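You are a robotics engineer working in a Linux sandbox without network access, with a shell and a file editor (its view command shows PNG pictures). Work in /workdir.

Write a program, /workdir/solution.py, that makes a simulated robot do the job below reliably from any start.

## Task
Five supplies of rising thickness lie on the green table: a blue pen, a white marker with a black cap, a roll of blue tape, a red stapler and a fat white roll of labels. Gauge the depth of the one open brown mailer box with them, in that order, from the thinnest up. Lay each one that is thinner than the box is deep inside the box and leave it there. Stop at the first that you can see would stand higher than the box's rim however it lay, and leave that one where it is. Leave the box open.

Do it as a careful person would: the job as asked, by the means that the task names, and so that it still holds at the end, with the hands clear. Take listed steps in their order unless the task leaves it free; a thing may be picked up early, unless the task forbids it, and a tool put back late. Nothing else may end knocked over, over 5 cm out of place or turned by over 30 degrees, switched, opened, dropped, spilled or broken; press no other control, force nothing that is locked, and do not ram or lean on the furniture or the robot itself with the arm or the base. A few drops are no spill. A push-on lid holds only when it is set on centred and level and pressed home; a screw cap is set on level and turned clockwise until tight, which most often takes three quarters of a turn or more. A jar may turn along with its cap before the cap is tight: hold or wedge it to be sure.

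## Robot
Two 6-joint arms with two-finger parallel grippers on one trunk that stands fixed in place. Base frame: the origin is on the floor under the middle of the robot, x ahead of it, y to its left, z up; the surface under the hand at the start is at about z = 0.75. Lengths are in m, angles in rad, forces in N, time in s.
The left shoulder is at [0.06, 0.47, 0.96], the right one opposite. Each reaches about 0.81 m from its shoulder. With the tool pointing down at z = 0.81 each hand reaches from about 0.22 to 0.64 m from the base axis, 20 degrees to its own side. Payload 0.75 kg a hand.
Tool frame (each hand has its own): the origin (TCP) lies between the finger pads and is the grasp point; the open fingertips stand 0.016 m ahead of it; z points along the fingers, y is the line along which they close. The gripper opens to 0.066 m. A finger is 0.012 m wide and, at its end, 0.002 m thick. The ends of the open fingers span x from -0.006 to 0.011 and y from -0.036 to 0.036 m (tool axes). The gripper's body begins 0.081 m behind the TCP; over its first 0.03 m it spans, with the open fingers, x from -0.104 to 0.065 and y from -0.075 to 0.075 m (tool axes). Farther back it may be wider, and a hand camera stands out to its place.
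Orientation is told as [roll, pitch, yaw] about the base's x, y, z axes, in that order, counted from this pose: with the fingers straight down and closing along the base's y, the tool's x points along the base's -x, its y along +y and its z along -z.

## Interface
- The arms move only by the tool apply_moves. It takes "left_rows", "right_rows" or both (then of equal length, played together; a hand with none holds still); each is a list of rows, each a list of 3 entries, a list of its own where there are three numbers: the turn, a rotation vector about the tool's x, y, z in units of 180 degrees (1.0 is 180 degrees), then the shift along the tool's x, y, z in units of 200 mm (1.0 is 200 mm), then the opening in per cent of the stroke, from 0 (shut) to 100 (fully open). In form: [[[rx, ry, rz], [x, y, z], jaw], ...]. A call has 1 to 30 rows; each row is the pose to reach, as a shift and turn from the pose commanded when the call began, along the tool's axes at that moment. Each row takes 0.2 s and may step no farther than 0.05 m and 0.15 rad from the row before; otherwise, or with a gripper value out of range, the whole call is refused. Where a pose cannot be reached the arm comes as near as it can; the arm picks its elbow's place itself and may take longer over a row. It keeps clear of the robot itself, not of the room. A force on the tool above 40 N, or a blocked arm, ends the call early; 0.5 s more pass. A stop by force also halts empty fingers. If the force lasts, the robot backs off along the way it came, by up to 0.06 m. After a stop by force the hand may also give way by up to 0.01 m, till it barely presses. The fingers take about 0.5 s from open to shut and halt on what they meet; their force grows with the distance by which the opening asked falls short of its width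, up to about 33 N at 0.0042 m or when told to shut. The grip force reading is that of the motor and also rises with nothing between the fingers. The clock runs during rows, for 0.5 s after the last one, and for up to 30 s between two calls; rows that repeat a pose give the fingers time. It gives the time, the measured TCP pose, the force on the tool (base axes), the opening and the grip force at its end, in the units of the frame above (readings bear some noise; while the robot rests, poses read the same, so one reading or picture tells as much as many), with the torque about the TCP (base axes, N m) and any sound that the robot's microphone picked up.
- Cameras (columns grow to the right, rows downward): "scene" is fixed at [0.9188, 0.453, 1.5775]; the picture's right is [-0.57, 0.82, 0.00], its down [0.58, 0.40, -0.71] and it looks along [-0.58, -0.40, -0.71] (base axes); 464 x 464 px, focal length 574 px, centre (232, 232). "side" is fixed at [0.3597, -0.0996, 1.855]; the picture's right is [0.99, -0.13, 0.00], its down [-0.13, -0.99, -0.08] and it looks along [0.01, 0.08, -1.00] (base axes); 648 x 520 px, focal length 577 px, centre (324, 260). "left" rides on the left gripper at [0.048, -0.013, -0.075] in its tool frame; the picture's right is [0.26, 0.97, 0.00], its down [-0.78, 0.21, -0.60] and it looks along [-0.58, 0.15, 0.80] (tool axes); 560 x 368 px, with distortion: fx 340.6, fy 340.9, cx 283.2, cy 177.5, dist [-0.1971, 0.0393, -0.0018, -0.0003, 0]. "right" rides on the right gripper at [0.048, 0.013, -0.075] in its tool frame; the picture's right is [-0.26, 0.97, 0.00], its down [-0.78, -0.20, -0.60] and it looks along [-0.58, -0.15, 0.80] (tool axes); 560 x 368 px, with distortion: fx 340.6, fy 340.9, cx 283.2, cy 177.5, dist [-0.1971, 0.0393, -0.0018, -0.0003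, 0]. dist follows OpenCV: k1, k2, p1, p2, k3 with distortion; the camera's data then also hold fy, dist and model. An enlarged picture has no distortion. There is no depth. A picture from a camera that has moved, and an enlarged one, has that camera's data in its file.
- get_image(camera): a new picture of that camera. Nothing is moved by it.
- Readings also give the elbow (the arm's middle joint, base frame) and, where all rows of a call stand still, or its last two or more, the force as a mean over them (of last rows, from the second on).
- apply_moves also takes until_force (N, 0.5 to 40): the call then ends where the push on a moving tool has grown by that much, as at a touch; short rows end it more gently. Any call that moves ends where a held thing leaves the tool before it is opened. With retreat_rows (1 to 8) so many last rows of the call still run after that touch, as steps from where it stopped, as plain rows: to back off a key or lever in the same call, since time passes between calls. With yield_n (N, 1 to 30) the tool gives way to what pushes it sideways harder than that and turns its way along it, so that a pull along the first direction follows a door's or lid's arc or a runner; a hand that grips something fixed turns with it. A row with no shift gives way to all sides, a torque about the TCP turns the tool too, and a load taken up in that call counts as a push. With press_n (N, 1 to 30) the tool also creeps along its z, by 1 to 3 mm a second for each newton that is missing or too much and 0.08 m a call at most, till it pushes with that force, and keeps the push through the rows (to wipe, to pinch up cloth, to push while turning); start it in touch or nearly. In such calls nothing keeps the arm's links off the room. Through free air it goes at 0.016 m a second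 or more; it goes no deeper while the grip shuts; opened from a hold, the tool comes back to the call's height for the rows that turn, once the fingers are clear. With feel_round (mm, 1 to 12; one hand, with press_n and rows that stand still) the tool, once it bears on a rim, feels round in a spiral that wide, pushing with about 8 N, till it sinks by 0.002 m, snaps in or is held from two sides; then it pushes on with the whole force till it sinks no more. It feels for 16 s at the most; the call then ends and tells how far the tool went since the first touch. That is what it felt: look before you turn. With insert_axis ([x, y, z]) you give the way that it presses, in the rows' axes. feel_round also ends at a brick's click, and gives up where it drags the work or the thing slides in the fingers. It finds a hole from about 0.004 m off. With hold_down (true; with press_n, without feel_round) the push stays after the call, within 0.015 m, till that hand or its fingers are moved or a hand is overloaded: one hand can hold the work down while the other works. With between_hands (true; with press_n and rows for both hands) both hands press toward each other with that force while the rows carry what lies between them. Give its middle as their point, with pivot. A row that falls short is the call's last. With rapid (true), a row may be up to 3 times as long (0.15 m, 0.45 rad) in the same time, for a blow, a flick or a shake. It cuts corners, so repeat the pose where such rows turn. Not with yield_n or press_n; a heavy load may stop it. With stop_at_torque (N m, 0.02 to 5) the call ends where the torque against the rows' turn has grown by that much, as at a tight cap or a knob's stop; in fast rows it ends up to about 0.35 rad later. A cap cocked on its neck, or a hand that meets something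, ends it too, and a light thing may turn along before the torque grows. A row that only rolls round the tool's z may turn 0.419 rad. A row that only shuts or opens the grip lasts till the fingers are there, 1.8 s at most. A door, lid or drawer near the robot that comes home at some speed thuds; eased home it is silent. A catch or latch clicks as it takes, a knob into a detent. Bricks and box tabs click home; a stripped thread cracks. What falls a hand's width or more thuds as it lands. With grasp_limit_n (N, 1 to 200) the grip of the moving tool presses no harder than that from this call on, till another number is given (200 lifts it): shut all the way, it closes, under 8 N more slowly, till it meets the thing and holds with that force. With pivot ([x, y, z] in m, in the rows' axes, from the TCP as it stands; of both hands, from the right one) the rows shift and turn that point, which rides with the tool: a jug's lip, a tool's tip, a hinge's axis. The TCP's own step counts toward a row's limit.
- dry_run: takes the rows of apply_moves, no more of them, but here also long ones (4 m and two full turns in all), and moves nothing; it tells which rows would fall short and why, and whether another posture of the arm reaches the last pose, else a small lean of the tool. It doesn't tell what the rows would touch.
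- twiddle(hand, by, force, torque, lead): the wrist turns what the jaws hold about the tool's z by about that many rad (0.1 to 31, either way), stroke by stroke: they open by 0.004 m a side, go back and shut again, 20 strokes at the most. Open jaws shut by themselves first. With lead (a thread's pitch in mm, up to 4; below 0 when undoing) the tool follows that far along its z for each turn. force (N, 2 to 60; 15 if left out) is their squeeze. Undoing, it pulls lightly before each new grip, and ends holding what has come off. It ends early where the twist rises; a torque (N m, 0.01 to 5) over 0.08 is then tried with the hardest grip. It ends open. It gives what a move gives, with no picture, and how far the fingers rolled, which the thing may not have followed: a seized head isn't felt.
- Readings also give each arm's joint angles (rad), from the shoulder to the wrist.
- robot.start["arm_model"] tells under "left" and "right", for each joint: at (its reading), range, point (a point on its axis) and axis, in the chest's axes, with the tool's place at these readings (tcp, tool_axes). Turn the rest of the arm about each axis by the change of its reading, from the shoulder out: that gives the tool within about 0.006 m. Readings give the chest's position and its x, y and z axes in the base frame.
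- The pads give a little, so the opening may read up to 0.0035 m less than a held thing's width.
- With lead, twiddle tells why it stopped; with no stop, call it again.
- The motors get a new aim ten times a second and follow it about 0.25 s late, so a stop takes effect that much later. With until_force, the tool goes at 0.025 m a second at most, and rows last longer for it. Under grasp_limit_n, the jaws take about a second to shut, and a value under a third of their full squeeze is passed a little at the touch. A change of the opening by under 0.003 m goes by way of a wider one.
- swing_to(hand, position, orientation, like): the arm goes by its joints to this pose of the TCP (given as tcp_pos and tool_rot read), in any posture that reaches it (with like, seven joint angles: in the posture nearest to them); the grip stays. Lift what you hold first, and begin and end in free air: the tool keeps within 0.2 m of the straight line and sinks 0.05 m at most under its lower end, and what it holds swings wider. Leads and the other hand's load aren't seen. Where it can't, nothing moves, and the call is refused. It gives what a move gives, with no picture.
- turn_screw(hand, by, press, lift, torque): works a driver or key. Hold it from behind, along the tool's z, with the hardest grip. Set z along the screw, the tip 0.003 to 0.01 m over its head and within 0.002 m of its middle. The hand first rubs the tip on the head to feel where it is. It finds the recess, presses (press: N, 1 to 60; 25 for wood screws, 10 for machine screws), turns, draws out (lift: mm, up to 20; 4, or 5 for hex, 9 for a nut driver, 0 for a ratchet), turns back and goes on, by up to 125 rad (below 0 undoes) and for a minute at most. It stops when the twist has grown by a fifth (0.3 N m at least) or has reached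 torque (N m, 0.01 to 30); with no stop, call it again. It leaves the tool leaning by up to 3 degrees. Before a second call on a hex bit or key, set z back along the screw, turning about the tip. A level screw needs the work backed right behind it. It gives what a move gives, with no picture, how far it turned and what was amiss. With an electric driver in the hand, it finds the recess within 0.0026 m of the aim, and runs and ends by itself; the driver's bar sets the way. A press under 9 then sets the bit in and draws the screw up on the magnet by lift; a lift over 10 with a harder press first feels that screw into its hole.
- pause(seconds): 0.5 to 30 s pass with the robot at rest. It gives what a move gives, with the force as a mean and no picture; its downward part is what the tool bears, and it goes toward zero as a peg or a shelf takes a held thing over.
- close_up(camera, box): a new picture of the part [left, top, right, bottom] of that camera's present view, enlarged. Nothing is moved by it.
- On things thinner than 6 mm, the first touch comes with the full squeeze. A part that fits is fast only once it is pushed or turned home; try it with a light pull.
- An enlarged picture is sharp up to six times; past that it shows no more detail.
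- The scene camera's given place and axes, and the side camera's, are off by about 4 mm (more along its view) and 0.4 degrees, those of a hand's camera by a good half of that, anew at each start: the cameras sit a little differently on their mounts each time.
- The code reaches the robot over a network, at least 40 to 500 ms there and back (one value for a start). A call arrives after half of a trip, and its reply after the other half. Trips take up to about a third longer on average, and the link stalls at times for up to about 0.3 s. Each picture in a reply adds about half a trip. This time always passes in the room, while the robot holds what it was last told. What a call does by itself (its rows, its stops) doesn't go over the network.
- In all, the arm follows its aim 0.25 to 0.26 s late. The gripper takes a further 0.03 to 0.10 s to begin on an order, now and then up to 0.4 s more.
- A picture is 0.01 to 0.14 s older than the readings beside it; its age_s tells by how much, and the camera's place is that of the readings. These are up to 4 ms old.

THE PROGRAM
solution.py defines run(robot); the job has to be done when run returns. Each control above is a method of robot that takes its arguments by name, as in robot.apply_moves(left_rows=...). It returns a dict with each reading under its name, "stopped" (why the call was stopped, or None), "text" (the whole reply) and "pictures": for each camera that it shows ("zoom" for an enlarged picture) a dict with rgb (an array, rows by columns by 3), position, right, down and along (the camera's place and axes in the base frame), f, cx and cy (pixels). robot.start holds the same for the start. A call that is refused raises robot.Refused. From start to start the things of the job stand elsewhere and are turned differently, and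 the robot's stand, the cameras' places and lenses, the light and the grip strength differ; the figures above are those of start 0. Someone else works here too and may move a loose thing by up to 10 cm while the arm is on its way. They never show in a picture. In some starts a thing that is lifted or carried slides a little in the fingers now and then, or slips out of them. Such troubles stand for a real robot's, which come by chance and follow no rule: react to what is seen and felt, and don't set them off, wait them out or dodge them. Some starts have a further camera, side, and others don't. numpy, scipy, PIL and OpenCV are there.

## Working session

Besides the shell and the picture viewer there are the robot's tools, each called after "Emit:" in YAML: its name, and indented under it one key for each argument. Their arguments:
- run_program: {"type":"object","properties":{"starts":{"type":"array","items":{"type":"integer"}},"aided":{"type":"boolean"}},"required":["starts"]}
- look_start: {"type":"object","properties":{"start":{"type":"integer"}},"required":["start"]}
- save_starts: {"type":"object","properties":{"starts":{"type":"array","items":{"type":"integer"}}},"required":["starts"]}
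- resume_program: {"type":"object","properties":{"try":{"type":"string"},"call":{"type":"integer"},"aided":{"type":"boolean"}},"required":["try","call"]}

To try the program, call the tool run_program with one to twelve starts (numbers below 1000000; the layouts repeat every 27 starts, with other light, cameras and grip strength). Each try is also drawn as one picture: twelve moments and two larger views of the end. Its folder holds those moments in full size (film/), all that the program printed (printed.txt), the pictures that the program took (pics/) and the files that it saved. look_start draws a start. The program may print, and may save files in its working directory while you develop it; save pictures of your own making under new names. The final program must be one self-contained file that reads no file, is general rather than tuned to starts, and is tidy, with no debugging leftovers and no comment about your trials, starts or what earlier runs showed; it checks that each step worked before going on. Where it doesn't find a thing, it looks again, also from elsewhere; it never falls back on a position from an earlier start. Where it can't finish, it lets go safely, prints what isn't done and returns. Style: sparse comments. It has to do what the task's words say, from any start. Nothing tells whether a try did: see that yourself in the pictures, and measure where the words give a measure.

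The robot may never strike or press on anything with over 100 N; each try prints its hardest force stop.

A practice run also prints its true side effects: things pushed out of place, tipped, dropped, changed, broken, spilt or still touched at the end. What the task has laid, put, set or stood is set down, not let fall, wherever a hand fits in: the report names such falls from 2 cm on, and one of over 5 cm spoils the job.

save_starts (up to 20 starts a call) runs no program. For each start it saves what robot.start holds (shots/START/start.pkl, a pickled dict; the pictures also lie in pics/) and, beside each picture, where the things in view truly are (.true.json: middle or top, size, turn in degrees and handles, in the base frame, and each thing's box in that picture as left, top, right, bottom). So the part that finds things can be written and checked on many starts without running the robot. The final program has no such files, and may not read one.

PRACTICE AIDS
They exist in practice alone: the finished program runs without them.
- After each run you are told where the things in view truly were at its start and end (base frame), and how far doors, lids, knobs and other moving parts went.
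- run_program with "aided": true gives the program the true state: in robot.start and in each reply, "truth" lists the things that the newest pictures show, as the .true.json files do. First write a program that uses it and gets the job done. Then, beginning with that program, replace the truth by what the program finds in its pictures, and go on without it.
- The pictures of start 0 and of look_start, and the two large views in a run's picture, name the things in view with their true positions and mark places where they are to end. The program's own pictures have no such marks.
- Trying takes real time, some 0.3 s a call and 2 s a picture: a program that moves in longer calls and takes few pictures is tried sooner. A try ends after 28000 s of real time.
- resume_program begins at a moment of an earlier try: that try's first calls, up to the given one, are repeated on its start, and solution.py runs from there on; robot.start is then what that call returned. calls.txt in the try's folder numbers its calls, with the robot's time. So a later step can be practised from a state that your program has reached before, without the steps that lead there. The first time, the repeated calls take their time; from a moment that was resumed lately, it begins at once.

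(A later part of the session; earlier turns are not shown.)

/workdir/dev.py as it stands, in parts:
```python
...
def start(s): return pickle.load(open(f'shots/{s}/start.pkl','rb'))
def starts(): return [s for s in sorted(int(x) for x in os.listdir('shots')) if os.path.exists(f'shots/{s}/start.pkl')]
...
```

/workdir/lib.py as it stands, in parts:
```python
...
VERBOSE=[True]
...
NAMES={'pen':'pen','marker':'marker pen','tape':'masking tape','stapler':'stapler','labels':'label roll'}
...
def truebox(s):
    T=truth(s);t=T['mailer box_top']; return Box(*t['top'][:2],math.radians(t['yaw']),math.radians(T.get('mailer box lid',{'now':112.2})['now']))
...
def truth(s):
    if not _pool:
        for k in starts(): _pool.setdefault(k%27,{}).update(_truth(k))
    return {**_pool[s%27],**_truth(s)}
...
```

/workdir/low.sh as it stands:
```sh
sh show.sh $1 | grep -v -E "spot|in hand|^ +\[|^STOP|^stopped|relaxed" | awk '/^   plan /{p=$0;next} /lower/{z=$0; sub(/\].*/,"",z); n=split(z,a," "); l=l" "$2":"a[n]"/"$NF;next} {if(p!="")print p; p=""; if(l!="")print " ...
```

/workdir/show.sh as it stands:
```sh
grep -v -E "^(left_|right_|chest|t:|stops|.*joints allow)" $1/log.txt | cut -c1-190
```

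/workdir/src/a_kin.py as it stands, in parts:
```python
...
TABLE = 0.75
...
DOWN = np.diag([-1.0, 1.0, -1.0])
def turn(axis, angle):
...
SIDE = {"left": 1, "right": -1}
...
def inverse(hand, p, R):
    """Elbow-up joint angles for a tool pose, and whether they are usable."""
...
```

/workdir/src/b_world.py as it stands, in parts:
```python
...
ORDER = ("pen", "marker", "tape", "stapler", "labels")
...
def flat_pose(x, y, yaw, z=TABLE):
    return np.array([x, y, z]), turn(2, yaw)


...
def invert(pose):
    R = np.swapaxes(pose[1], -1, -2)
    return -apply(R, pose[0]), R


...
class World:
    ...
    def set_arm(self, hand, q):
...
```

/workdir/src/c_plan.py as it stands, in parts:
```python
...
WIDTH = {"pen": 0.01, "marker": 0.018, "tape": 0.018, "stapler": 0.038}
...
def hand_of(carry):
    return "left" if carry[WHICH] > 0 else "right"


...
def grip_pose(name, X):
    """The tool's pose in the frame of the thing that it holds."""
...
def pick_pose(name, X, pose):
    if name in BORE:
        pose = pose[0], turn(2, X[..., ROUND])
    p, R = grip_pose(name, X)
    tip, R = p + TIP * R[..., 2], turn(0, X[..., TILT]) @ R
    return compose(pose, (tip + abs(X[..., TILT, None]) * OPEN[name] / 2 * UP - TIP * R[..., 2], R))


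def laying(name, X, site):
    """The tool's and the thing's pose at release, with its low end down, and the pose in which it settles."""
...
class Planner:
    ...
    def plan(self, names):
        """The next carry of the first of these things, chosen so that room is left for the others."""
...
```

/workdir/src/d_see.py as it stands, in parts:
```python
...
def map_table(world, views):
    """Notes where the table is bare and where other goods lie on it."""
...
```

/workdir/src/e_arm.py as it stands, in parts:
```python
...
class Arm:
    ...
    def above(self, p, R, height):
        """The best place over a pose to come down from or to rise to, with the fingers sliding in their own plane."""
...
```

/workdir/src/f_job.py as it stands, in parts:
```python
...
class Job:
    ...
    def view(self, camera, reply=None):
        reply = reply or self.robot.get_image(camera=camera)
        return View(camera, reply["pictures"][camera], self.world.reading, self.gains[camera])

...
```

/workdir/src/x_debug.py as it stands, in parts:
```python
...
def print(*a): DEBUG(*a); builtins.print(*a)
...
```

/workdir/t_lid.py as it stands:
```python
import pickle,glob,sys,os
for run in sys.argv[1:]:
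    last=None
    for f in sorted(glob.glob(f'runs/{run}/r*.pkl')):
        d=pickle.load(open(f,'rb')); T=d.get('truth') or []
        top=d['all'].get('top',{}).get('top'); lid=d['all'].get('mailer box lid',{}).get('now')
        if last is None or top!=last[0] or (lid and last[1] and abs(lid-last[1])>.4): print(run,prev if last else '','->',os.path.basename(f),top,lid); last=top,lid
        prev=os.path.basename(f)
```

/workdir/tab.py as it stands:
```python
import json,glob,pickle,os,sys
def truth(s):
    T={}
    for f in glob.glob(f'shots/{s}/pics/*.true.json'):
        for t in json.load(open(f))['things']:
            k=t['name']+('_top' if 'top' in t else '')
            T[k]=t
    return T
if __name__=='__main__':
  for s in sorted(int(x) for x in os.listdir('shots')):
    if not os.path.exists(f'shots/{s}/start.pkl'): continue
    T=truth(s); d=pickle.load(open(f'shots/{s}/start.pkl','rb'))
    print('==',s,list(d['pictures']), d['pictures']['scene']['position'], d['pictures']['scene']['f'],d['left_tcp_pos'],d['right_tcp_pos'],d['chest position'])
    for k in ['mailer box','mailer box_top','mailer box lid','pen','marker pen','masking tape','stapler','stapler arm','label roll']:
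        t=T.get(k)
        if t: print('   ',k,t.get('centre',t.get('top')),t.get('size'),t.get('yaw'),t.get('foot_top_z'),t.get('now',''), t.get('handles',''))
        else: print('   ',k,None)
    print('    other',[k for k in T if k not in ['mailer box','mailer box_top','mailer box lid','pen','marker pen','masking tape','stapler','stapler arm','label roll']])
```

Emit:
run_program:
  starts: [123,124,150,151,153,154,156,157]
  aided: true

```text
start 123: the program ran to its end; ended at 287 s after 152 calls; force stops 0; side effects: none; picture: runs/039_start123/film.png
truly, at the start (base frame, m): pen middle [0.308, 0.038, 0.755], turned 130.0 degrees; mailer box top [0.54, -0.078, 0.753], turned -90.0 degrees; marker pen middle [0.3, -0.155, 0.759], turned 179.0 degrees; masking tape middle [0.454, 0.336, 0.762], turned 74.0 degrees; stapler middle [0.422, -0.341, 0.766], turned 147.0 degrees; mailer box middle [0.541, -0.078, 0.792], turned -90.0 degrees; stapler arm middle [0.421, -0.34, 0.791], turned to -0.0 degrees (shut 0.0, open 9.0); dust flap middle [0.714, 0.091, 0.981], turned to 0.0 degrees (shut 0.0, open 60.0); dust flap middle [0.717, -0.244, 0.981], turned to 0.0 degrees (shut 0.0, open 60.0); label roll middle [0.325, -0.5, 0.803], turned -90.0 degrees; mailer box lid middle [0.747, -0.076, 0.97], turned to 112.2 degrees (shut 0.0, open 112.0)
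truly, at the end (base frame, m): pen middle [0.608, -0.143, 0.757], turned -114.0 degrees; mailer box top [0.54, -0.078, 0.753], turned -90.0 degrees; marker pen middle [0.487, -0.167, 0.762], turned 137.0 degrees; masking tape middle [0.478, -0.004, 0.765], turned 40.0 degrees; stapler middle [0.578, -0.065, 0.769], turned 63.0 degrees; label roll middle [0.325, -0.5, 0.803], turned -90.0 degrees
truly, parts that move: stapler arm turns from 0 (shut) to 9 (open) degrees: -0 at the start, -0 to -0 on the way, -0 at the end; dust flap turns from 0 (shut) to 60 (open) degrees: 0 at the start, 0 to 0 on the way, 0 at the end; dust flap turns from 0 (shut) to 60 (open) degrees: 0 at the start, 0 to 0 on the way, 0 at the end; mailer box lid turns from 0 (shut) to 112 (open) degrees: 112.2 at the start, 112.2 to 112.8 on the way, 112.8 at the end; dust flap turns from 0 (shut) to 60 (open) degrees: 0 at the start, 0 to 0 on the way, 0 at the end; front flap turns from 0 (shut) to 90 (open) degrees: 90 at the start, 90 to 90 on the way, 90 at the end; front flap turns from 0 (shut) to 90 (open) degrees: 0 at the start, 0 to 0 on the way, 0 at the end; front flap turns from 0 (shut) to 90 (open) degrees: 0 at the start, 0 to 90 on the way, 0 at the end
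The box is 79 mm deep: it takes the pen, marker, tape, stapler.
Done.

start 124: the program ran to its end; ended at 590 s after 273 calls; force stops 0; side effects: none; picture: runs/039_start124/film.png
truly, at the start (base frame, m): pen middle [0.292, 0.249, 0.755], turned 20.0 degrees; mailer box top [0.563, 0.021, 0.753], turned 176.0 degrees; marker pen middle [0.279, -0.043, 0.759], turned 20.0 degrees; masking tape middle [0.359, 0.369, 0.762], turned -80.0 degrees; stapler middle [0.374, -0.246, 0.766], turned -95.0 degrees; dust flap middle [0.385, -0.143, 0.981], turned to 0.0 degrees (shut 0.0, open 60.0); mailer box lid middle [0.549, -0.186, 0.97], turned to 112.2 degrees (shut 0.0, open 112.0); stapler arm middle [0.374, -0.247, 0.791], turned to -0.0 degrees (shut 0.0, open 9.0); front flap middle [0.545, -0.254, 1.148], turned to 90.0 degrees (shut 0.0, open 90.0); label roll middle [0.271, -0.35, 0.803], turned -90.0 degrees; mailer box middle [0.563, 0.02, 0.792], turned 176.0 degrees; dust flap middle [0.718, -0.165, 0.981], turned to 0.0 degrees (shut 0.0, open 60.0); bagged grey top middle [0.579, -0.341, 0.783], turned -91.0 degrees; bagged light blue top middle [0.579, -0.372, 0.798], turned -88.0 degrees; bagged black top middle [0.607, -0.334, 0.764], turned -92.0 degrees; bagged navy top middle [0.617, 0.527, 0.782], turned -88.0 degrees
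truly, at the end (base frame, m): pen middle [0.517, 0.106, 0.758], turned -21.0 degrees; mailer box top [0.563, 0.021, 0.753], turned 176.0 degrees; marker pen middle [0.541, -0.056, 0.761], turned -177.0 degrees; masking tape middle [0.651, 0.066, 0.765], turned -18.0 degrees; stapler middle [0.5, 0.039, 0.769], turned -31.0 degrees; label roll middle [0.271, -0.35, 0.803], turned -90.0 degrees; dust flap middle [0.384, -0.143, 0.981], turned to 0.2 degrees (shut 0.0, open 60.0)
truly, parts that move: dust flap turns from 0 (shut) to 60 (open) degrees: 0 at the start, 0 to 0.2 on the way, 0.2 at the end; mailer box lid turns from 0 (shut) to 112 (open) degrees: 112.2 at the start, -0 to 112.4 on the way, 112.4 at the end; stapler arm turns from 0 (shut) to 9 (open) degrees: -0 at the start, -0 to 1.5 on the way, -0 at the end; front flap turns from 0 (shut) to 90 (open) degrees: 90 at the start, 0 to 90 on the way, 90 at the end; dust flap turns from 0 (shut) to 60 (open) degrees: 0 at the start, 0 to 0.1 on the way, 0.1 at the end; dust flap turns from 0 (shut) to 60 (open) degrees: 0 at the start, 0 to 0.2 on the way, 0.2 at the end; front flap turns from 0 (shut) to 90 (open) degrees: 0 at the start, 0 to 0 on the way, 0 at the end; front flap turns from 0 (shut) to 90 (open) degrees: 0 at the start, 0 to 0 on the way, 0 at the end
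The box is 80 mm deep: it takes the pen, marker, tape, stapler.
Trying again: the pen is not where it was seen.
Trying again: the left arm halted (stopped in row 9 (left hand): the held thing left the tool; the commanded pose is now the measured one).
Trying again: the left arm halted (stopped in row 9 (left hand): the held thing left the tool; the commanded pose is now the measured one).
Done.

start 150: the program ran to its end; ended at 281 s after 146 calls; force stops 0; side effects: none; picture: runs/039_start150/film.png
truly, at the start (base frame, m): pen middle [0.308, 0.038, 0.755], turned 130.0 degrees; mailer box top [0.54, -0.078, 0.753], turned -90.0 degrees; marker pen middle [0.3, -0.155, 0.759], turned 179.0 degrees; masking tape middle [0.454, 0.336, 0.762], turned 74.0 degrees; stapler middle [0.422, -0.341, 0.766], turned 147.0 degrees; stapler arm middle [0.421, -0.34, 0.791], turned to -0.0 degrees (shut 0.0, open 9.0); mailer box middle [0.541, -0.078, 0.792], turned -90.0 degrees; dust flap middle [0.717, -0.244, 0.981], turned to 0.0 degrees (shut 0.0, open 60.0); dust flap middle [0.714, 0.091, 0.981], turned to 0.0 degrees (shut 0.0, open 60.0)
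truly, at the end (base frame, m): pen middle [0.455, -0.164, 0.757], turned -59.0 degrees; mailer box top [0.539, -0.079, 0.753], turned -89.0 degrees; marker pen middle [0.614, -0.16, 0.762], turned -104.0 degrees; masking tape middle [0.569, -0.015, 0.765], turned -23.0 degrees; stapler middle [0.487, -0.091, 0.769], turned 131.0 degrees; label roll middle [0.325, -0.5, 0.803], turned -90.0 degrees
truly, parts that move: stapler arm turns from 0 (shut) to 9 (open) degrees: -0 at the start, -0 to 0.5 on the way, -0 at the end; dust flap turns from 0 (shut) to 60 (open) degrees: 0 at the start, 0 to 0.1 on the way, 0.1 at the end; dust flap turns from 0 (shut) to 60 (open) degrees: 0 at the start, 0 to 0.1 on the way, 0.1 at the end; dust flap turns from 0 (shut) to 60 (open) degrees: 0 at the start, 0 to 0.2 on the way, 0.2 at the end; mailer box lid turns from 0 (shut) to 112 (open) degrees: 112.2 at the start, 112.2 to 112.9 on the way, 112.9 at the end; front flap turns from 0 (shut) to 90 (open) degrees: 90 at the start, 0 to 90 on the way, 90 at the end; front flap turns from 0 (shut) to 90 (open) degrees: 90 at the start, 90 to 90 on the way, 90 at the end; front flap turns from 0 (shut) to 90 (open) degrees: 0 at the start, 0 to 0 on the way, 0 at the end
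The box is 81 mm deep: it takes the pen, marker, tape, stapler.
Done.

start 151: the program ran to its end; ended at 745 s after 272 calls; force stops 0; side effects: stapler tipped; hung dress was pushed out of place; mailer lid was changed; stapler was dropped, not set down; picture: runs/039_start151/film.png
truly, at the start (base frame, m): pen middle [0.292, 0.249, 0.755], turned 20.0 degrees; mailer box top [0.563, 0.021, 0.753], turned 176.0 degrees; marker pen middle [0.279, -0.043, 0.759], turned 20.0 degrees; masking tape middle [0.359, 0.369, 0.762], turned -80.0 degrees; stapler middle [0.374, -0.246, 0.766], turned -95.0 degrees; dust flap middle [0.385, -0.143, 0.981], turned to 0.0 degrees (shut 0.0, open 60.0); mailer box lid middle [0.549, -0.186, 0.97], turned to 112.2 degrees (shut 0.0, open 112.0); stapler arm middle [0.374, -0.247, 0.791], turned to -0.0 degrees (shut 0.0, open 9.0); label roll middle [0.271, -0.35, 0.803], turned -90.0 degrees; front flap middle [0.545, -0.254, 1.148], turned to 90.0 degrees (shut 0.0, open 90.0); mailer box middle [0.563, 0.02, 0.792], turned 176.0 degrees; bagged grey top middle [0.579, -0.341, 0.783], turned -91.0 degrees; bagged navy top middle [0.617, 0.527, 0.782], turned -88.0 degrees; dust flap middle [0.718, -0.165, 0.981], turned to 0.0 degrees (shut 0.0, open 60.0); bagged light blue top middle [0.579, -0.372, 0.798], turned -88.0 degrees; bagged black top middle [0.607, -0.334, 0.764], turned -92.0 degrees
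truly, at the end (base frame, m): pen middle [0.436, 0.003, 0.758], turned 128.0 degrees; mailer box top [0.561, 0.023, 0.753], turned 177.0 degrees; marker pen middle [0.455, 0.034, 0.762], turned -28.0 degrees; masking tape middle [0.641, 0.074, 0.765], turned 109.0 degrees; stapler middle [0.577, 0.003, 0.786], turned -159.0 degrees; label roll middle [0.271, -0.35, 0.803], turned -90.0 degrees; dust flap middle [0.377, -0.261, 0.878], turned to 0.4 degrees (shut 0.0, open 60.0)
truly, parts that move: dust flap turns from 0 (shut) to 60 (open) degrees: 0 at the start, 0 to 0 on the way, 0 at the end; mailer box lid turns from 0 (shut) to 112 (open) degrees: 112.2 at the start, -0 to 175 on the way, 175 at the end; stapler arm turns from 0 (shut) to 9 (open) degrees: -0 at the start, -0 to -0 on the way, -0 at the end; front flap turns from 0 (shut) to 90 (open) degrees: 90 at the start, 0 to 109 on the way, 0 at the end; dust flap turns from 0 (shut) to 60 (open) degrees: 0 at the start, 0 to 0 on the way, 0 at the end; dust flap turns from 0 (shut) to 60 (open) degrees: 0 at the start, 0 to 0.4 on the way, 0.4 at the end; front flap turns from 0 (shut) to 90 (open) degrees: 90 at the start, 90 to 90 on the way, 90 at the end; front flap turns from 0 (shut) to 90 (open) degrees: 0 at the start, 0 to 0 on the way, 0 at the end
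The box is 79 mm deep: it takes the pen, marker, tape, stapler.
Trying again: the right arm halted (stopped in row 16 (right hand): the held thing left the tool; the commanded pose is now the measured one).
Trying again: not found: stapler.
Not done: not in the box: stapler

start 153: the program ran to its end; ended at 391 s after 194 calls; force stops 0; side effects: none; picture: runs/039_start153/film.png
truly, at the start (base frame, m): pen middle [0.332, 0.007, 0.755], turned -73.0 degrees; mailer box top [0.714, -0.131, 0.753], turned 5.0 degrees; marker pen middle [0.338, -0.217, 0.759], turned 130.0 degrees; masking tape middle [0.369, 0.293, 0.762], turned 74.0 degrees; stapler middle [0.413, -0.337, 0.766], turned 160.0 degrees; dust flap middle [0.533, 0.03, 0.981], turned to 0.0 degrees (shut 0.0, open 60.0); stapler arm middle [0.412, -0.337, 0.791], turned to -0.0 degrees (shut 0.0, open 9.0); mailer box lid middle [0.697, 0.076, 0.97], turned to 112.2 degrees (shut 0.0, open 112.0); label roll middle [0.351, -0.55, 0.803], turned -90.0 degrees; front flap middle [0.691, 0.143, 1.148], turned to 90.0 degrees (shut 0.0, open 90.0)
truly, at the end (base frame, m): pen middle [0.678, -0.134, 0.759], turned 174.0 degrees; mailer box top [0.714, -0.131, 0.753], turned 5.0 degrees; marker pen middle [0.658, -0.237, 0.762], turned 172.0 degrees; masking tape middle [0.682, -0.063, 0.765], turned -110.0 degrees; stapler middle [0.67, -0.174, 0.769], turned 173.0 degrees
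truly, parts that move: dust flap turns from 0 (shut) to 60 (open) degrees: 0 at the start, 0 to 0.1 on the way, 0.1 at the end; stapler arm turns from 0 (shut) to 9 (open) degrees: -0 at the start, -0 to -0 on the way, -0 at the end; mailer box lid turns from 0 (shut) to 112 (open) degrees: 112.2 at the start, 112.2 to 112.6 on the way, 112.6 at the end; front flap turns from 0 (shut) to 90 (open) degrees: 90 at the start, 0 to 90 on the way, 90 at the end; dust flap turns from 0 (shut) to 60 (open) degrees: 0 at the start, 0 to 0.1 on the way, 0.1 at the end; dust flap turns from 0 (shut) to 60 (open) degrees: 0 at the start, 0 to 0.1 on the way, 0.1 at the end; front flap turns from 0 (shut) to 90 (open) degrees: 90 at the start, 90 to 90 on the way, 90 at the end; front flap turns from 0 (shut) to 90 (open) degrees: 0 at the start, 0 to 0 on the way, 0 at the end
The box is 80 mm deep: it takes the pen, marker, tape, stapler.
Trying again: the fingers did not get the tape.
Done.

start 154: the program ran to its end; ended at 441 s after 230 calls; force stops 0; side effects: none; picture: runs/039_start154/film.png
truly, at the start (base frame, m): pen middle [0.39, 0.127, 0.755], turned -61.0 degrees; mailer box top [0.629, -0.006, 0.753], turned 2.0 degrees; marker pen middle [0.302, -0.119, 0.759], turned 22.0 degrees; masking tape middle [0.334, 0.329, 0.762], turned -111.0 degrees; stapler middle [0.293, -0.24, 0.766], turned 45.0 degrees; dust flap middle [0.454, 0.162, 0.981], turned to 0.0 degrees (shut 0.0, open 60.0); stapler arm middle [0.294, -0.239, 0.791], turned to -0.0 degrees (shut 0.0, open 9.0); mailer box lid middle [0.62, 0.201, 0.97], turned to 112.2 degrees (shut 0.0, open 112.0); front flap middle [0.617, 0.269, 1.148], turned to 90.0 degrees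 (shut 0.0, open 90.0); label roll middle [0.266, -0.45, 0.803], turned -90.0 degrees
truly, at the end (base frame, m): pen middle [0.59, 0.016, 0.758], turned 175.0 degrees; mailer box top [0.629, -0.006, 0.753], turned 2.0 degrees; marker pen middle [0.556, -0.086, 0.762], turned -4.0 degrees; masking tape middle [0.595, 0.067, 0.771], turned 61.0 degrees; stapler middle [0.564, -0.016, 0.769], turned 177.0 degrees; label roll middle [0.266, -0.45, 0.803], turned -90.0 degrees; dust flap middle [0.454, 0.162, 0.981], turned to 0.1 degrees (shut 0.0, open 60.0)
truly, parts that move: dust flap turns from 0 (shut) to 60 (open) degrees: 0 at the start, 0 to 0.1 on the way, 0.1 at the end; stapler arm turns from 0 (shut) to 9 (open) degrees: -0 at the start, -0 to 0.3 on the way, -0 at the end; mailer box lid turns from 0 (shut) to 112 (open) degrees: 112.2 at the start, 112.2 to 112.3 on the way, 112.3 at the end; front flap turns from 0 (shut) to 90 (open) degrees: 90 at the start, 0 to 90 on the way, 0 at the end; dust flap turns from 0 (shut) to 60 (open) degrees: 0 at the start, 0 to 0.1 on the way, 0.1 at the end; dust flap turns from 0 (shut) to 60 (open) degrees: 0 at the start, 0 to 0 on the way, 0 at the end; front flap turns from 0 (shut) to 90 (open) degrees: 0 at the start, 0 to 0 on the way, 0 at the end; front flap turns from 0 (shut) to 90 (open) degrees: 90 at the start, 90 to 90 on the way, 90 at the end
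The box is 79 mm deep: it takes the pen, marker, tape, stapler.
Trying again: the pen is not where it was seen.
Done.

start 156: the program ran to its end; ended at 315 s after 148 calls; force stops 0; side effects: none; picture: runs/039_start156/film.png
truly, at the start (base frame, m): pen middle [0.265, 0.219, 0.755], turned 157.0 degrees; mailer box top [0.587, 0.08, 0.753], turned -169.0 degrees; marker pen middle [0.278, 0.052, 0.759], turned 20.0 degrees; masking tape middle [0.329, 0.371, 0.762], turned 131.0 degrees; stapler middle [0.266, -0.095, 0.766], turned 72.0 degrees; dust flap middle [0.458, -0.125, 0.981], turned to 0.0 degrees (shut 0.0, open 60.0); stapler arm middle [0.266, -0.094, 0.791], turned to -0.0 degrees (shut 0.0, open 9.0); mailer box lid middle [0.628, -0.123, 0.97], turned to 112.2 degrees (shut 0.0, open 112.0); mailer box middle [0.587, 0.079, 0.792], turned -169.0 degrees; front flap middle [0.641, -0.19, 1.148], turned to 90.0 degrees (shut 0.0, open 90.0); label roll middle [0.32, -0.355, 0.803], turned -90.0 degrees; bagged navy top middle [0.617, 0.477, 0.782], turned -88.0 degrees; dust flap middle [0.786, -0.059, 0.981], turned to 0.0 degrees (shut 0.0, open 60.0)
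truly, at the end (base frame, m): pen middle [0.486, 0.037, 0.758], turned 112.0 degrees; mailer box top [0.586, 0.079, 0.753], turned -168.0 degrees; marker pen middle [0.578, 0.003, 0.762], turned 179.0 degrees; masking tape middle [0.653, 0.126, 0.765], turned -169.0 degrees; stapler middle [0.533, 0.111, 0.769], turned 117.0 degrees; label roll middle [0.32, -0.355, 0.803], turned -90.0 degrees; dust flap middle [0.457, -0.127, 0.981], turned to 0.3 degrees (shut 0.0, open 60.0)
truly, parts that move: dust flap turns from 0 (shut) to 60 (open) degrees: 0 at the start, 0 to 0.2 on the way, 0.2 at the end; stapler arm turns from 0 (shut) to 9 (open) degrees: -0 at the start, -0 to 0.4 on the way, -0 at the end; mailer box lid turns from 0 (shut) to 112 (open) degrees: 112.2 at the start, 112.2 to 112.6 on the way, 112.6 at the end; front flap turns from 0 (shut) to 90 (open) degrees: 90 at the start, 0 to 90 on the way, 0 at the end; dust flap turns from 0 (shut) to 60 (open) degrees: 0 at the start, 0 to 0.2 on the way, 0.2 at the end; dust flap turns from 0 (shut) to 60 (open) degrees: 0 at the start, 0 to 0.3 on the way, 0.3 at the end; front flap turns from 0 (shut) to 90 (open) degrees: 0 at the start, 0 to 0 on the way, 0 at the end; front flap turns from 0 (shut) to 90 (open) degrees: 90 at the start, 90 to 90 on the way, 90 at the end
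The box is 80 mm deep: it takes the pen, marker, tape, stapler.
Trying again: the pen is not where it was seen.
Done.

start 157: the program ran to its end; ended at 403 s after 190 calls; force stops 0; side effects: none; picture: runs/039_start157/film.png
truly, at the start (base frame, m): pen middle [0.329, 0.015, 0.755], turned 36.0 degrees; mailer box top [0.641, -0.011, 0.753], turned -172.0 degrees; marker pen middle [0.301, -0.107, 0.759], turned 157.0 degrees; masking tape middle [0.266, 0.374, 0.762], turned 17.0 degrees; stapler middle [0.258, -0.254, 0.766], turned -140.0 degrees; dust flap middle [0.499, -0.207, 0.981], turned to 0.0 degrees (shut 0.0, open 60.0); stapler arm middle [0.257, -0.255, 0.791], turned to -0.0 degrees (shut 0.0, open 9.0); mailer box lid middle [0.669, -0.216, 0.97], turned to 112.2 degrees (shut 0.0, open 112.0); label roll middle [0.252, -0.45, 0.803], turned -90.0 degrees; front flap middle [0.678, -0.284, 1.148], turned to 90.0 degrees (shut 0.0, open 90.0); mailer box middle [0.641, -0.012, 0.792], turned -172.0 degrees; bagged navy top middle [0.617, 0.427, 0.782], turned -88.0 degrees
truly, at the end (base frame, m): pen middle [0.616, -0.056, 0.758], turned 34.0 degrees; mailer box top [0.641, -0.011, 0.753], turned -172.0 degrees; marker pen middle [0.54, 0.076, 0.763], turned 33.0 degrees; masking tape middle [0.647, -0.066, 0.772], turned -99.0 degrees; stapler middle [0.574, 0.015, 0.769], turned 26.0 degrees; label roll middle [0.252, -0.45, 0.803], turned -90.0 degrees; dust flap middle [0.499, -0.209, 0.981], turned to 0.1 degrees (shut 0.0, open 60.0)
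truly, parts that move: dust flap turns from 0 (shut) to 60 (open) degrees: 0 at the start, 0 to 0.1 on the way, 0.1 at the end; stapler arm turns from 0 (shut) to 9 (open) degrees: -0 at the start, -0 to 0.2 on the way, -0 at the end; mailer box lid turns from 0 (shut) to 112 (open) degrees: 112.2 at the start, 112.2 to 112.5 on the way, 112.5 at the end; front flap turns from 0 (shut) to 90 (open) degrees: 90 at the start, 0 to 90 on the way, 0 at the end; dust flap turns from 0 (shut) to 60 (open) degrees: 0 at the start, 0 to 0 on the way, 0 at the end; dust flap turns from 0 (shut) to 60 (open) degrees: 0 at the start, 0 to 0 on the way, 0 at the end; front flap turns from 0 (shut) to 90 (open) degrees: 0 at the start, 0 to 0 on the way, 0 at the end; front flap turns from 0 (shut) to 90 (open) degrees: 90 at the start, 90 to 90 on the way, 90 at the end
The box is 81 mm deep: it takes the pen, marker, tape, stapler.
Done.
```

```bash
cd /workdir; sh low.sh runs/039_start151 | sed -n '/===== stapler/,$p' | head -70; python t_lid.py 039_start151
```

```text
===== stapler
go left room [  44.   29.  107. 1012. ends [ 45. 124. len 915 s e [-0.24  2.14
box [0.566 0.022 [176.  112.1 0.0792 0.51 False | err [3. 1. 0.0 lid 112.2
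   plan stapler [ 0.698  1.     0.933 -0.911  0.     0.181  0.     0.115  0.053 -0.049 -1.043 -0.001  0.001 1.26
   relay stapler [-0.417  0.    -0.5   -0.377  0.009  0.011  0.    -0.047 -0.07   0.06  -2.374  0.     0.    0.55
go right room [   3.   34.   70. 1012. ends [83.  3. len 864 s e [0.3  1.91
  follow stapler [4.7 5.7 0.7 8.  0.42 0.48 | err [3. 3. 1 tilt 0 z [0.75, 0.782
   lower 14:15./5.7 11:11.9/6.1 8:9./5.8 5:5.9/5.5 2:2.6/5.5 -1:0.3/8.7 -4:0.1/15.2
  width 0.0374 short 0.1
  lay at [ 0.297  0.067 -2.374  0.75  sink 0.0
go right room [15. 41. 52. 20. ends [15. 58. len 1668 s e [0.93 0.72
   TEXT 131 heard: thud
   TEXT 131 stopped in row 16 (right hand): the held thing left the tool; the commanded pose is now the measured one
heard: thud
Trying again: the right arm halted (stopped in row 16 (right hand): the held thing left the tool; the commanded pose is now the measured one).
go right room [  42.  177.   57. 1012. ends [67. 83. len 753 s e [-0.24  2.14
box [0.562 0.021 [176.2 174.9 0.0795 0.61 True | err [-1.  0. 0.2 lid 172.8
  search {'stapler'} [ 0.38 -0.24  0.75 right
go right room [ 102.  150.  100. 1012. ends [124. 102. len 585 s e [0.11 1.55
  search {'stapler'} [ 0.47 -0.27  0.75 right
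go right room [  57.   38.   49. 1012. ends [102.  60. len 540 s e [-0.49  2.56
  search {'stapler'} [ 0.26 -0.54  0.75 right
go right room [  45.   38.   49. 1012. ends [ 60. 109. len 636 s e [-0.03  1.78
  search {'stapler'} [ 0.53 -0.48  0.75 right
go right room [  87.  177.   75. 1012. ends [109. 144. len 468 s e [0.47 1.19
  search {'stapler'} [ 0.59 -0.3   0.75 right
go right room [  -2.  112.   30. 1012. ends [144.  -2. len 573 s e [1.09 0.5 
  search {'stapler'} [ 0.56 -0.15  0.75 right
go right room [  -2.  111.   30. 1012. ends [-2. 29. len 801 s e [0.99 0.64
  search {'stapler'} [0.47 0.18 0.75 left
go right room [  29.  127.   57. 1012. ends [ 29. 124. len 900 s e [-0.24  2.14
go left room [ 122.  177.  101. 1012. ends [124. 191. len 666 s e [0.25 1.35
  search {'stapler'} [0.29 0.45 0.75 left
go left room [ 191.  177.   98. 1012. ends [191. 224. len 309 s e [-0.05  1.77
  search {'stapler'} [0.26 0.03 0.75 right
go left room [ 124.  177.   98. 1012. ends [224. 124. len 789 s e [-0.24  2.14
go right room [  82.  170.   98. 1012. ends [124. 127. len 690 s e [0.55 0.95
  search {'stapler'} [ 0.41 -0.45  0.75 right
go right room [  85.  168.   71. 1012. ends [126.  85. len 510 s e [0.24 1.45
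  search {'stapler'} [ 0.65 -0.21  0.75 right
go right room [  11.   -5.   70. 1012. ends [85. 11. len 1536 s e [0.47 2.21
  search {'stapler'} [0.29 0.27 0.75 left
go right room [  11.   -5.   70. 1012. ends [ 11. 124. len 1086 s e [-0.24  2.14
go left room [ 124.  177.   98. 1012. ends [124. 209. len 585 s e [-0.05  1.77
  search {'stapler'} [ 0.32 -0.24  0.75 right
go left room [ 124.  177.   98. 1012. ends [209. 124. len 585 s e [-0.24  2.14
go right room [ 117.  168.   97. 1012. ends [124. 117. len 588 s e [0.28 1.36
  search {'stapler'} [ 0.41 -0.09  0.75 right
go right room [ 110.  168.   64. 1012. ends [117. 111. len 363 s e [0.7  0.67
  search {'stapler'} [ 0.65 -0.51  0.75 right
go right room [ 108.  177.   32. 1012. ends [109. 127. len 441 s e [0.77 0.52
  search {'stapler'} [0.68 0.57 0.75 left
go right room [ 106.  165.   33. 1012. ends [127. 124. len 1149 s e [-0.24  2.14
go left room [ 115.  177.   74. 1012. ends [124. 180. len 1104 s e [0.65 0.73
  search {'stapler'} [0.62 0.3  0.75 left
go left room [ 174.  177.   59. 1012. ends [180. 174. len 288 s e [0.71 0.65
  search {'stapler'} [ 0.26 -0.54  0.75 right
go left room [  96.  177.   60. 1012. ends [174. 124. len 945 s e [-0.24  2.14
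go right room [  99.  114.   68. 1012. ends [124. 147. len 984 s e [-0.32  2.01
  search {'stapler'} [0.65 0.09 0.75 left
go right room [  99.  114.   68. 1012. ends [147. 124. len 984 s e [-0.24  2.14
go left room [ 116.  177.   87. 1012. ends [124. 161. len 963 s e [0.7  0.85
  search {'stapler'} [ 0.44 -0.36  0.75 right
go left room [ 116.  177.   87. 1012. ends [160. 124. len 963 s e [-0.24  2.14
go right room [  72.   62.   86. 1012. ends [124.  72. len 393 s e [-0.28  2.29
Trying again: not found: stapler.
go right room [  72.   62.   86. 1012. ends [ 72. 124. len 393 s e [-0.24  2.14
box [0.563 0.021 [176.2 175.1 0.0794 0.61 False | err [-0.  0. 0.2 lid 172.8
  search {'stapler'} [ 0.38 -0.24  0.75 right
go right room [ 107.  159.   95. 1012. ends [124. 107. len 621 s e [0.19 1.44
039_start151  -> r000_start.pkl [0.563, 0.021, 0.753] 112.2
039_start151 r126_right.pkl -> r136_side.pkl [0.563, 0.021, 0.753] 172.8
039_start151 r231_right.pkl -> r233_right.pkl [0.559, 0.022, 0.781] 175.0
039_start151 r233_right.pkl -> r237_left.pkl [0.561, 0.023, 0.753] 175.0
```

View /workdir/runs/039_start151/film.png

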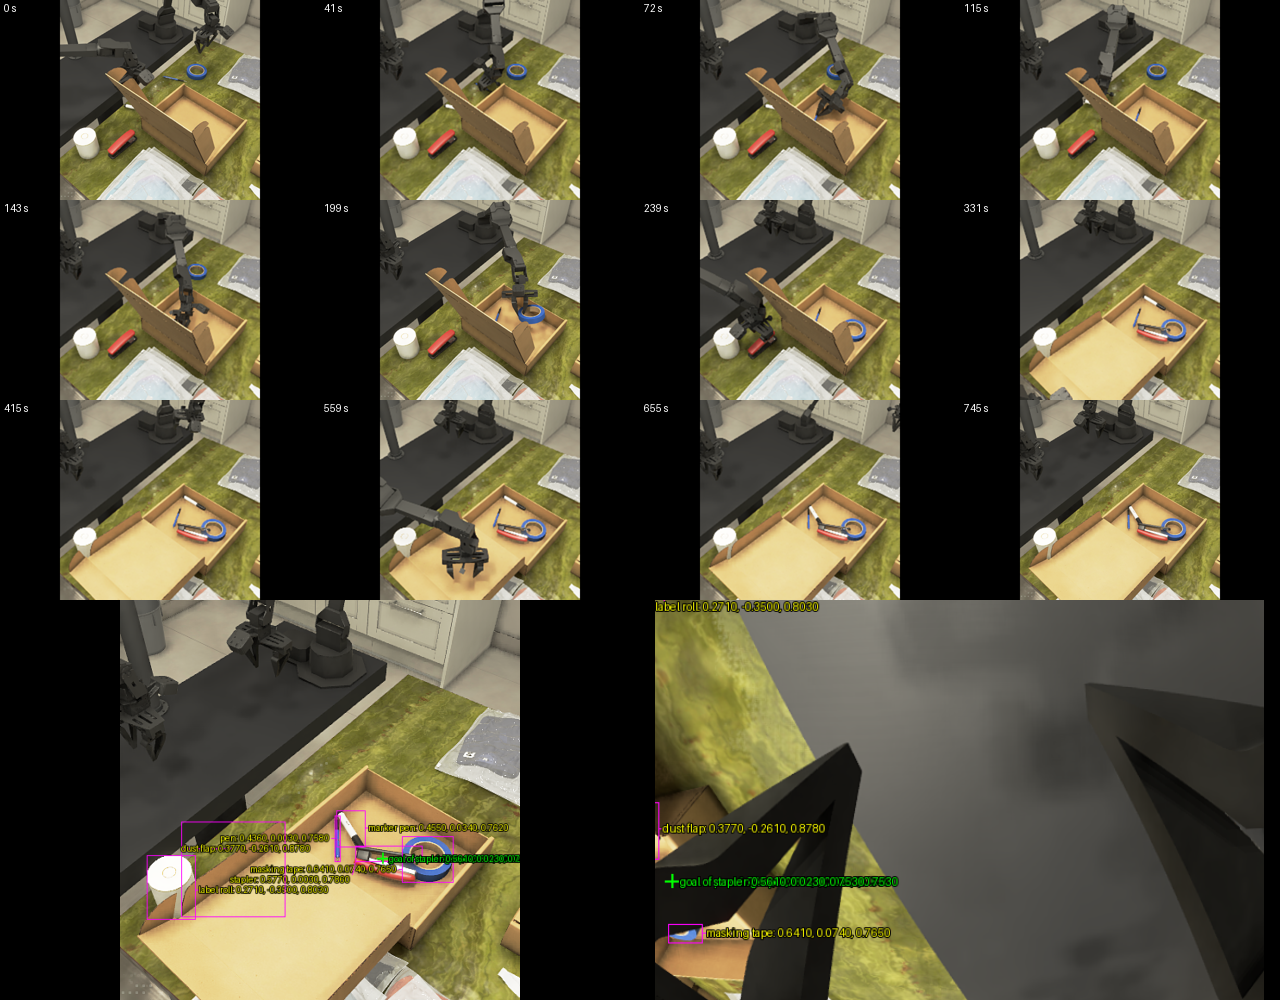

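```bash
cd /workdir && cat t_slips.py; grep -A22 "^STOP" runs/039_start151/log.txt | grep -E "right_tcp|right_tool|right_joint|^t:"; for d in runs/0[23]*; do [ -f $d/log.txt ] && awk -v d=$d '/^=====/{n=$2} /^Trying again.*(left the tool|slipped out)/{printf "%s %s; ", d, n}' $d/log.txt; done; echo; ls -d runs/0[23]* | wc -l
```

```text
import glob,re,sys
tot=0;n=0
for d in sorted(sum([glob.glob(f'runs/{a}*/log.txt') for a in sys.argv[1:]],[])):
    name=None;t=0;t0=None;plan='';L=open(d).read().split('\n');out=[];car=0
    for i,l in enumerate(L):
        if l.startswith('====='): name=l.split()[1]
        m=re.search(r'(plan|relay) %s \[(.*)\]'%name,l)
        if m: plan=m[2].split()
        m=re.search(r' t=(\d+)',l)
        if m: t=int(m[1])
        if l.startswith('  lay at') and t0 is None: t0=t
        if l.startswith('  before release') and t0: car+=t-t0; t0=None
        if ('TEXT' in l and 'left the tool' in l) or 'slipped out' in l:
            blk='\n'.join(L[i:i+22]); h='left' if 'left hand' in l else 'right'
            ts=re.search(r'STOP t: (\S+)',blk); p=re.search(h+r'_tcp_pos: (.*)',blk)
            out.append(f'   {name} lv {plan[3]} along {plan[4]} after {float(ts[1])-t0 if ts and t0 else -1:.0f}s at {p[1] if p else ""}'); t0=None
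    tot+=car
    if out: print(d[5:-8],'carried',car); print('\n'.join(out))
    n+=1
print(n,tot)
right_tcp_pos: [0.4975, -0.1811, 1.3074]
right_tool_rot: [-1.061, 0.508, 1.724]
right_joint angles: [0.876, 0.333, 0.0, 0.641, -0.874, 1.398, -1.361]
runs/023_start36 stapler; runs/023_start44 stapler; runs/023_start53 tape; runs/024_start36 marker; runs/024_start9 pen; runs/024_start9 tape; runs/025_start32 marker; runs/025_start39 pen; runs/026_start49 pen; runs/027_start63 pen; runs/027_start63 pen; runs/027_start74 stapler; runs/027_start78 stapler; runs/028_start74 marker; runs/032_start9 stapler; runs/033_start107 stapler; runs/034_start82 pen; runs/035_start117 tape; runs/039_start124 pen; runs/039_start124 pen; runs/039_start151 stapler; 
96
```

```bash
cd /workdir && cat t_route.py | head -50; echo ------; cat t_job.py; echo -----; cat lib.py; python t_slips.py 023 024 025 026 027 028 032 033 034 035 039
```

```text
from dev import *
import time
for f in ['a_kin','b_world','x_truth']: exec(open(f'src/{f}.py').read())
rng=np.random.default_rng(0)
for s in starts()[:26]:
    d=start(s); W=World(); from_truth(W,list(truth(s).values()))
    for h in SIDE: W.set_arm(h,joints_of(d,h))
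    for h in SIDE:
        t=time.time(); sp=Space(W,h); q0=joints_of(d,h)
        q1,ok=inverse(h,np.array([0.05,0.2*SIDE[h],0.97]),turn(2,-SIDE[h]*1.57)@DOWN)
        P=route(sp,q0,q1,rng)
        print(s,h,ok,np.round(sp.clearance(np.array([q0,q1])),3),None if P is None else (round(sp.clearance(resample(P,.005)).min(),3),len(resample(P,.01))),round(time.time()-t,2))
        W.set_arm(h,q1)
------
from lib import *
class Fake:
    Refused=KeyError
    def __init__(s,d): s.start=d
    def get_image(s,camera): return s.start
for s in map(int,sys.argv[1:]):
    j=Job(Fake(start(s))); t=time.time()
    j.find_box([j.view(c,j.robot.start) for c in j.gains]); print(time.time()-t)
    V=[j.view(c) for c in j.fixed]; j.find_box(V); print(time.time()-t)
    print(j.spot(V,ORDER)); print(time.time()-t); map_table(j.world,V); print(time.time()-t)
    T=truth(s)
    for n in ORDER:
        if n not in j.world.things and NAMES[n] in T: j.world.things[n]=flat_pose(*T[NAMES[n]]['centre'][:2],math.radians(T[NAMES[n]]['yaw']))
    X,site=j.planner.plan(list(ORDER[:4])); print(time.time()-t)
    X=X.copy();X[RELAY]=0; j.planner.into_box('pen',list(ORDER[:4]),X); j.planner.onto_table('pen',held=X); print(time.time()-t)
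    print(j.planner.lookout(np.array([.3,-.4,TABLE]))); print(time.time()-t)
    for a in j.arms.values():
        side=SIDE[a.hand]; q=inverse(a.hand,np.array([0.05, 0.2 * side, 0.97]), turn(2, -side * math.pi / 2) @ DOWN)[0]
        sp=a.space(); P=route(sp,a.q,q,j.rng); print(sp.clearances(resample(P,.003)).min(0),time.time()-t)
    cv2.imwrite('v/map.png',cv2.resize(np.dstack([j.world.clutter<0,j.world.bare>0,j.world.clutter<0]).astype(np.uint8)[::-1,::-1]*200,None,fx=3,fy=3))
-----
from dev import *
import time
exec(''.join(open(f'/workdir/src/{n}.py').read() for n in ('a_kin','b_world','c_plan','d_see','e_arm','f_job')))
VERBOSE=[True]
def DEBUG(*a):
    if VERBOSE[0]: print(*a,flush=True)
def CHECK(*a): return ''
np.set_printoptions(precision=3,suppress=True,linewidth=200)
NAMES={'pen':'pen','marker':'marker pen','tape':'masking tape','stapler':'stapler','labels':'label roll'}
def views(s):
    d=start(s); return {c:View(c,p,d,white_balance(p['rgb'])) for c,p in d['pictures'].items()}
def truebox(s):
    T=truth(s);t=T['mailer box_top']; return Box(*t['top'][:2],math.radians(t['yaw']),math.radians(T.get('mailer box lid',{'now':112.2})['now']))
def drawfit(name,v,x,size=330,label='',cls=True):
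    P,out=contour(name,v.eye,poses_of(x[None])); uv=v.project(P[0]); c=(uv.min(0)+uv.max(0))/2; h=max(np.ptp(uv,axis=0).max()*.7,25); k=size/2/h
    M=np.array([[k,0,size/2-k*c[0]],[0,k,size/2-k*c[1]]]); w=lambda im:cv2.warpAffine(im,M,(size,size),flags=cv2.INTER_LINEAR)
    pal=np.array([(255,60,0),(0,0,255),(255,255,255),(200,0,200),(0,110,0),(0,90,130)],float)
    a=w((v.rgb[:,:,::-1]*(.6+.4*v.clear[...,None])).astype(np.uint8)); b=w(np.einsum('khw,kc->hwc',v.colour[:6],pal).clip(0,255).astype(np.uint8))
    for im in(a,b):
        for p in uv: cv2.circle(im,tuple(((p-c)*k+size/2).round().astype(int).tolist()),2,(0,255,255),-1)
    cv2.putText(a,label,(4,14),0,.5,(255,255,0),1)
    return [a,b] if cls else [a]
_truth=truth; _pool={}
def truth(s):
    if not _pool:
        for k in starts(): _pool.setdefault(k%27,{}).update(_truth(k))
    return {**_pool[s%27],**_truth(s)}
def drawbox(v,x,k=2,c=(255,0,0),im=None):
    if im is None: im=cv2.resize(v.rgb[:,:,::-1],None,fx=k,fy=k,interpolation=cv2.INTER_CUBIC)
    x=np.r_[x,0][:5]; P=box_points(x[None],BODY_EDGES[:,0],LID_EDGES[:,0])[0]; P=P[~Box(*x[:4]).hides(P,v.eye)]
    for p in v.project(P): cv2.circle(im,tuple(((p+.5)*k).round().astype(int).tolist()),2,c,-1)
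    return im
def runpic(run,n):
    F=sorted(glob.glob(f'{run}/r*.pkl'))[1:]; P=[f for f in sorted(glob.glob(f'{run}/pics/*.png')) if '/000_' not in f]
    k=[int(os.path.basename(f)[1:4]) for f in F].index(n); assert F[k].split('_')[-1][:-4]==P[k].split('_')[-1][:-4]
    return F[k],P[k]
def runview(run,n):
    f,g=runpic(run,n); d=pickle.load(open(f,'rb')); c=f.split('_')[-1][:-4]
    p=dict(d['pictures'][c]); p['rgb']=cv2.imread(g)[:,:,::-1].copy()
    return View(c,p,d,white_balance(cv2.imread(f'{run}/pics/000_{c}.png')[:,:,::-1])),d
023_start36 carried 418
   stapler lv 0.392 along 0.007 after 12s at [0.343, 0.2935, 0.841]
023_start44 carried 196
   stapler lv -0.66 along 0. after 50s at [0.3183, -0.0157, 0.8129]
023_start53 carried 181
   tape lv 0.681 along 0. after 7s at [0.4894, 0.3868, 0.862]
024_start36 carried 301
   marker lv 0. along -0.045 after 10s at [0.344, 0.043, 0.8088]
024_start9 carried 284
   pen lv 0. along -0.05 after 11s at [0.2919, 0.033, 0.8676]
   tape lv 0.575 along 0. after 46s at [0.6827, 0.0846, 0.9815]
025_start32 carried 135
   marker lv 0. along -0.001 after 5s at [0.3147, -0.1437, 0.812]
025_start39 carried 133
   pen lv 0. along -0.031 after 8s at [0.4206, 0.0459, 0.9417]
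026_start49 carried 175
   pen lv 0. along -0.032 after -1s at 
027_start63 carried 305
   pen lv 0. along -0.05 after 11s at [0.3112, 0.2016, 0.8122]
   pen lv 0. along -0.05 after 9s at [0.3001, 0.1022, 0.8117]
027_start74 carried 319
   stapler lv -0.969 along 0. after 7s at [0.3021, 0.0157, 0.8662]
027_start78 carried 157
   stapler lv -0.86 along -0. after 8s at [0.3248, 0.1436, 0.8923]
028_start74 carried 210
   marker lv 0. along 0.013 after 4s at [0.3078, -0.0661, 0.8651]
032_start9 carried 94
   stapler lv -0.985 along 0.016 after 4s at [0.3023, -0.2163, 0.8195]
033_start107 carried 233
   stapler lv 0.44 along 0.027 after 7s at [0.4937, -0.2192, 0.9076]
034_start82 carried 165
   pen lv 0. along -0.043 after 8s at [0.3002, 0.0744, 0.8864]
035_start117 carried 277
   tape lv 0.285 along 0. after -1s at 
039_start124 carried 187
   pen lv 0. along 0.014 after 7s at [0.6171, 0.1945, 0.9559]
   pen lv 0. along -0.03 after 7s at [0.6586, 0.2046, 0.9493]
039_start151 carried 87
   stapler lv -0.377 along 0.009 after 30s at [0.4975, -0.1811, 1.3074]
71 14162
```

```bash
cd /workdir && cat dev.py | head -30; cat > t_probs.py <<'E'
from lib import *
import copy
VERBOSE[0]=False
class Fake:
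    Refused=KeyError
    def __init__(s,d): s.start=d
    def get_image(s,camera): return s.start
out=[]
lay={}
for s in starts(): lay.setdefault(s%27,s)
for s in list(lay.values())[int(sys.argv[1])::2]:
    j=Job(Fake(start(s))); W=j.world; W.box=truebox(s); T=truth(s)
    for n in ORDER:
        if NAMES[n] in T: W.things[n]=flat_pose(*T[NAMES[n]]['centre'][:2],math.radians(T[NAMES[n]]['yaw']))
    for h in SIDE:
        side=SIDE[h]; q=inverse(h,np.array([0.05, 0.2 * side, 0.97]), turn(2, -side * math.pi / 2) @ DOWN)[0]; W.set_arm(h,q)
    map_table(W,[j.view(c) for c in j.fixed])
    names=list(ORDER[:4])
    while names:
        name=names[0]; X,site=j.planner.plan(names); X=X.copy(); arm=j.arms[hand_of(X)]
        p,R=pick_pose(name,X,W.things[name]); arm.load=(name,invert(grip_pose(name,X))); arm.jaw=0; arm.width=WIDTH[name]
        q0=inverse(arm.hand,arm.above(p,R,.035),R)[0]
        (p,R),pose,rest,_=laying(name,X,site); q1=inverse(arm.hand,arm.above(p,R,.1),R)[0]
        boxed=rest[0][2]>TABLE
        out.append(dict(s=s,name=name,hand=arm.hand,load=arm.load,q0=q0,q1=q1,box=W.box.state,things=dict(W.things),clutter=W.clutter.astype(np.float32),arms=dict(W.arms),boxed=boxed))
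        W.things[name]=rest; arm.load=None
        if boxed: names.pop(0)
        else:
            j.planner.relays[name]+=1
            if j.planner.relays[name]>3: break
    print(s,len(out),flush=True)
pickle.dump(out,open(f'v/probs{sys.argv[1]}.pkl','wb'))
E
(OMP_NUM_THREADS=1 python t_probs.py 0 > v/p0.txt 2>&1 &) ; OMP_NUM_THREADS=1 timeout 560 python t_probs.py 1 | tail -3; tail -2 v/p0.txt
```

```text
import json,glob,pickle,os,sys,cv2,numpy as np
from tab import truth
def start(s): return pickle.load(open(f'shots/{s}/start.pkl','rb'))
def starts(): return [s for s in sorted(int(x) for x in os.listdir('shots')) if os.path.exists(f'shots/{s}/start.pkl')]
def loadpic(f):
    d=json.load(open(f.replace('.png','.json')))
    d={k:(np.array(v) if isinstance(v,list) else v) for k,v in d.items()}
    d['rgb']=cv2.imread(f)[:,:,::-1].copy(); return d
def proj(p,P):
    P=np.asarray(P,float)-p['position']
    x,y,z=P@p['right'],P@p['down'],P@p['along']
    x=x/z;y=y/z
    if 'dist' in p:
        k1,k2,p1,p2,k3=p['dist']; r=x*x+y*y; g=1+k1*r+k2*r*r+k3*r**3
        x,y=x*g+2*p1*x*y+p2*(r+2*x*x), y*g+p1*(r+2*y*y)+2*p2*x*y
    return np.stack([p['cx']+p['f']*x,p['cy']+p.get('fy',p['f'])*y],-1)
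def canvas(p,k=2): return cv2.resize(p['rgb'][:,:,::-1],None,fx=k,fy=k,interpolation=cv2.INTER_CUBIC)
def poly(im,p,P,k=2,c=(0,0,255),closed=True):
    cv2.polylines(im,[np.round((proj(p,P)*k-0.5)*16).astype(np.int32)],closed,c,1,cv2.LINE_AA,4)
def Rz(a): c,s=np.cos(a),np.sin(a); return np.array([[c,-s,0],[s,c,0],[0,0,1]])
def grid(ims,n):
    h=max(i.shape[0] for i in ims); w=max(i.shape[1] for i in ims)
    M=np.zeros((h*((len(ims)+n-1)//n),w*n,3),np.uint8)
    for i,im in enumerate(ims): M[i//n*h:i//n*h+im.shape[0],i%n*w:i%n*w+im.shape[1]]=im
    return M
def scatter(x,y,c,title,w=520,h=380):
    im=np.full((h,w,3),255,np.uint8); x0,x1,y0,y1=x.min(),x.max()+1e-9,y.min(),y.max()+1e-9
    X=lambda v:int(45+(v-x0)/(x1-x0)*(w-60)); Y=lambda v:int(h-25-(v-y0)/(y1-y0)*(h-50))
    for v in np.linspace(x0,x1,6): cv2.line(im,(X(v),20),(X(v),h-25),(220,)*3); cv2.putText(im,f'{v:.2f}',(X(v)-15,h-8),0,.4,(0,0,0))
    for v in np.linspace(y0,y1,7): cv2.line(im,(45,Y(v)),(w-15,Y(v)),(220,)*3); cv2.putText(im,f'{v:.2f}',(2,Y(v)+4),0,.4,(0,0,0))
22 57
24 62
26 68
23 62
25 68
```

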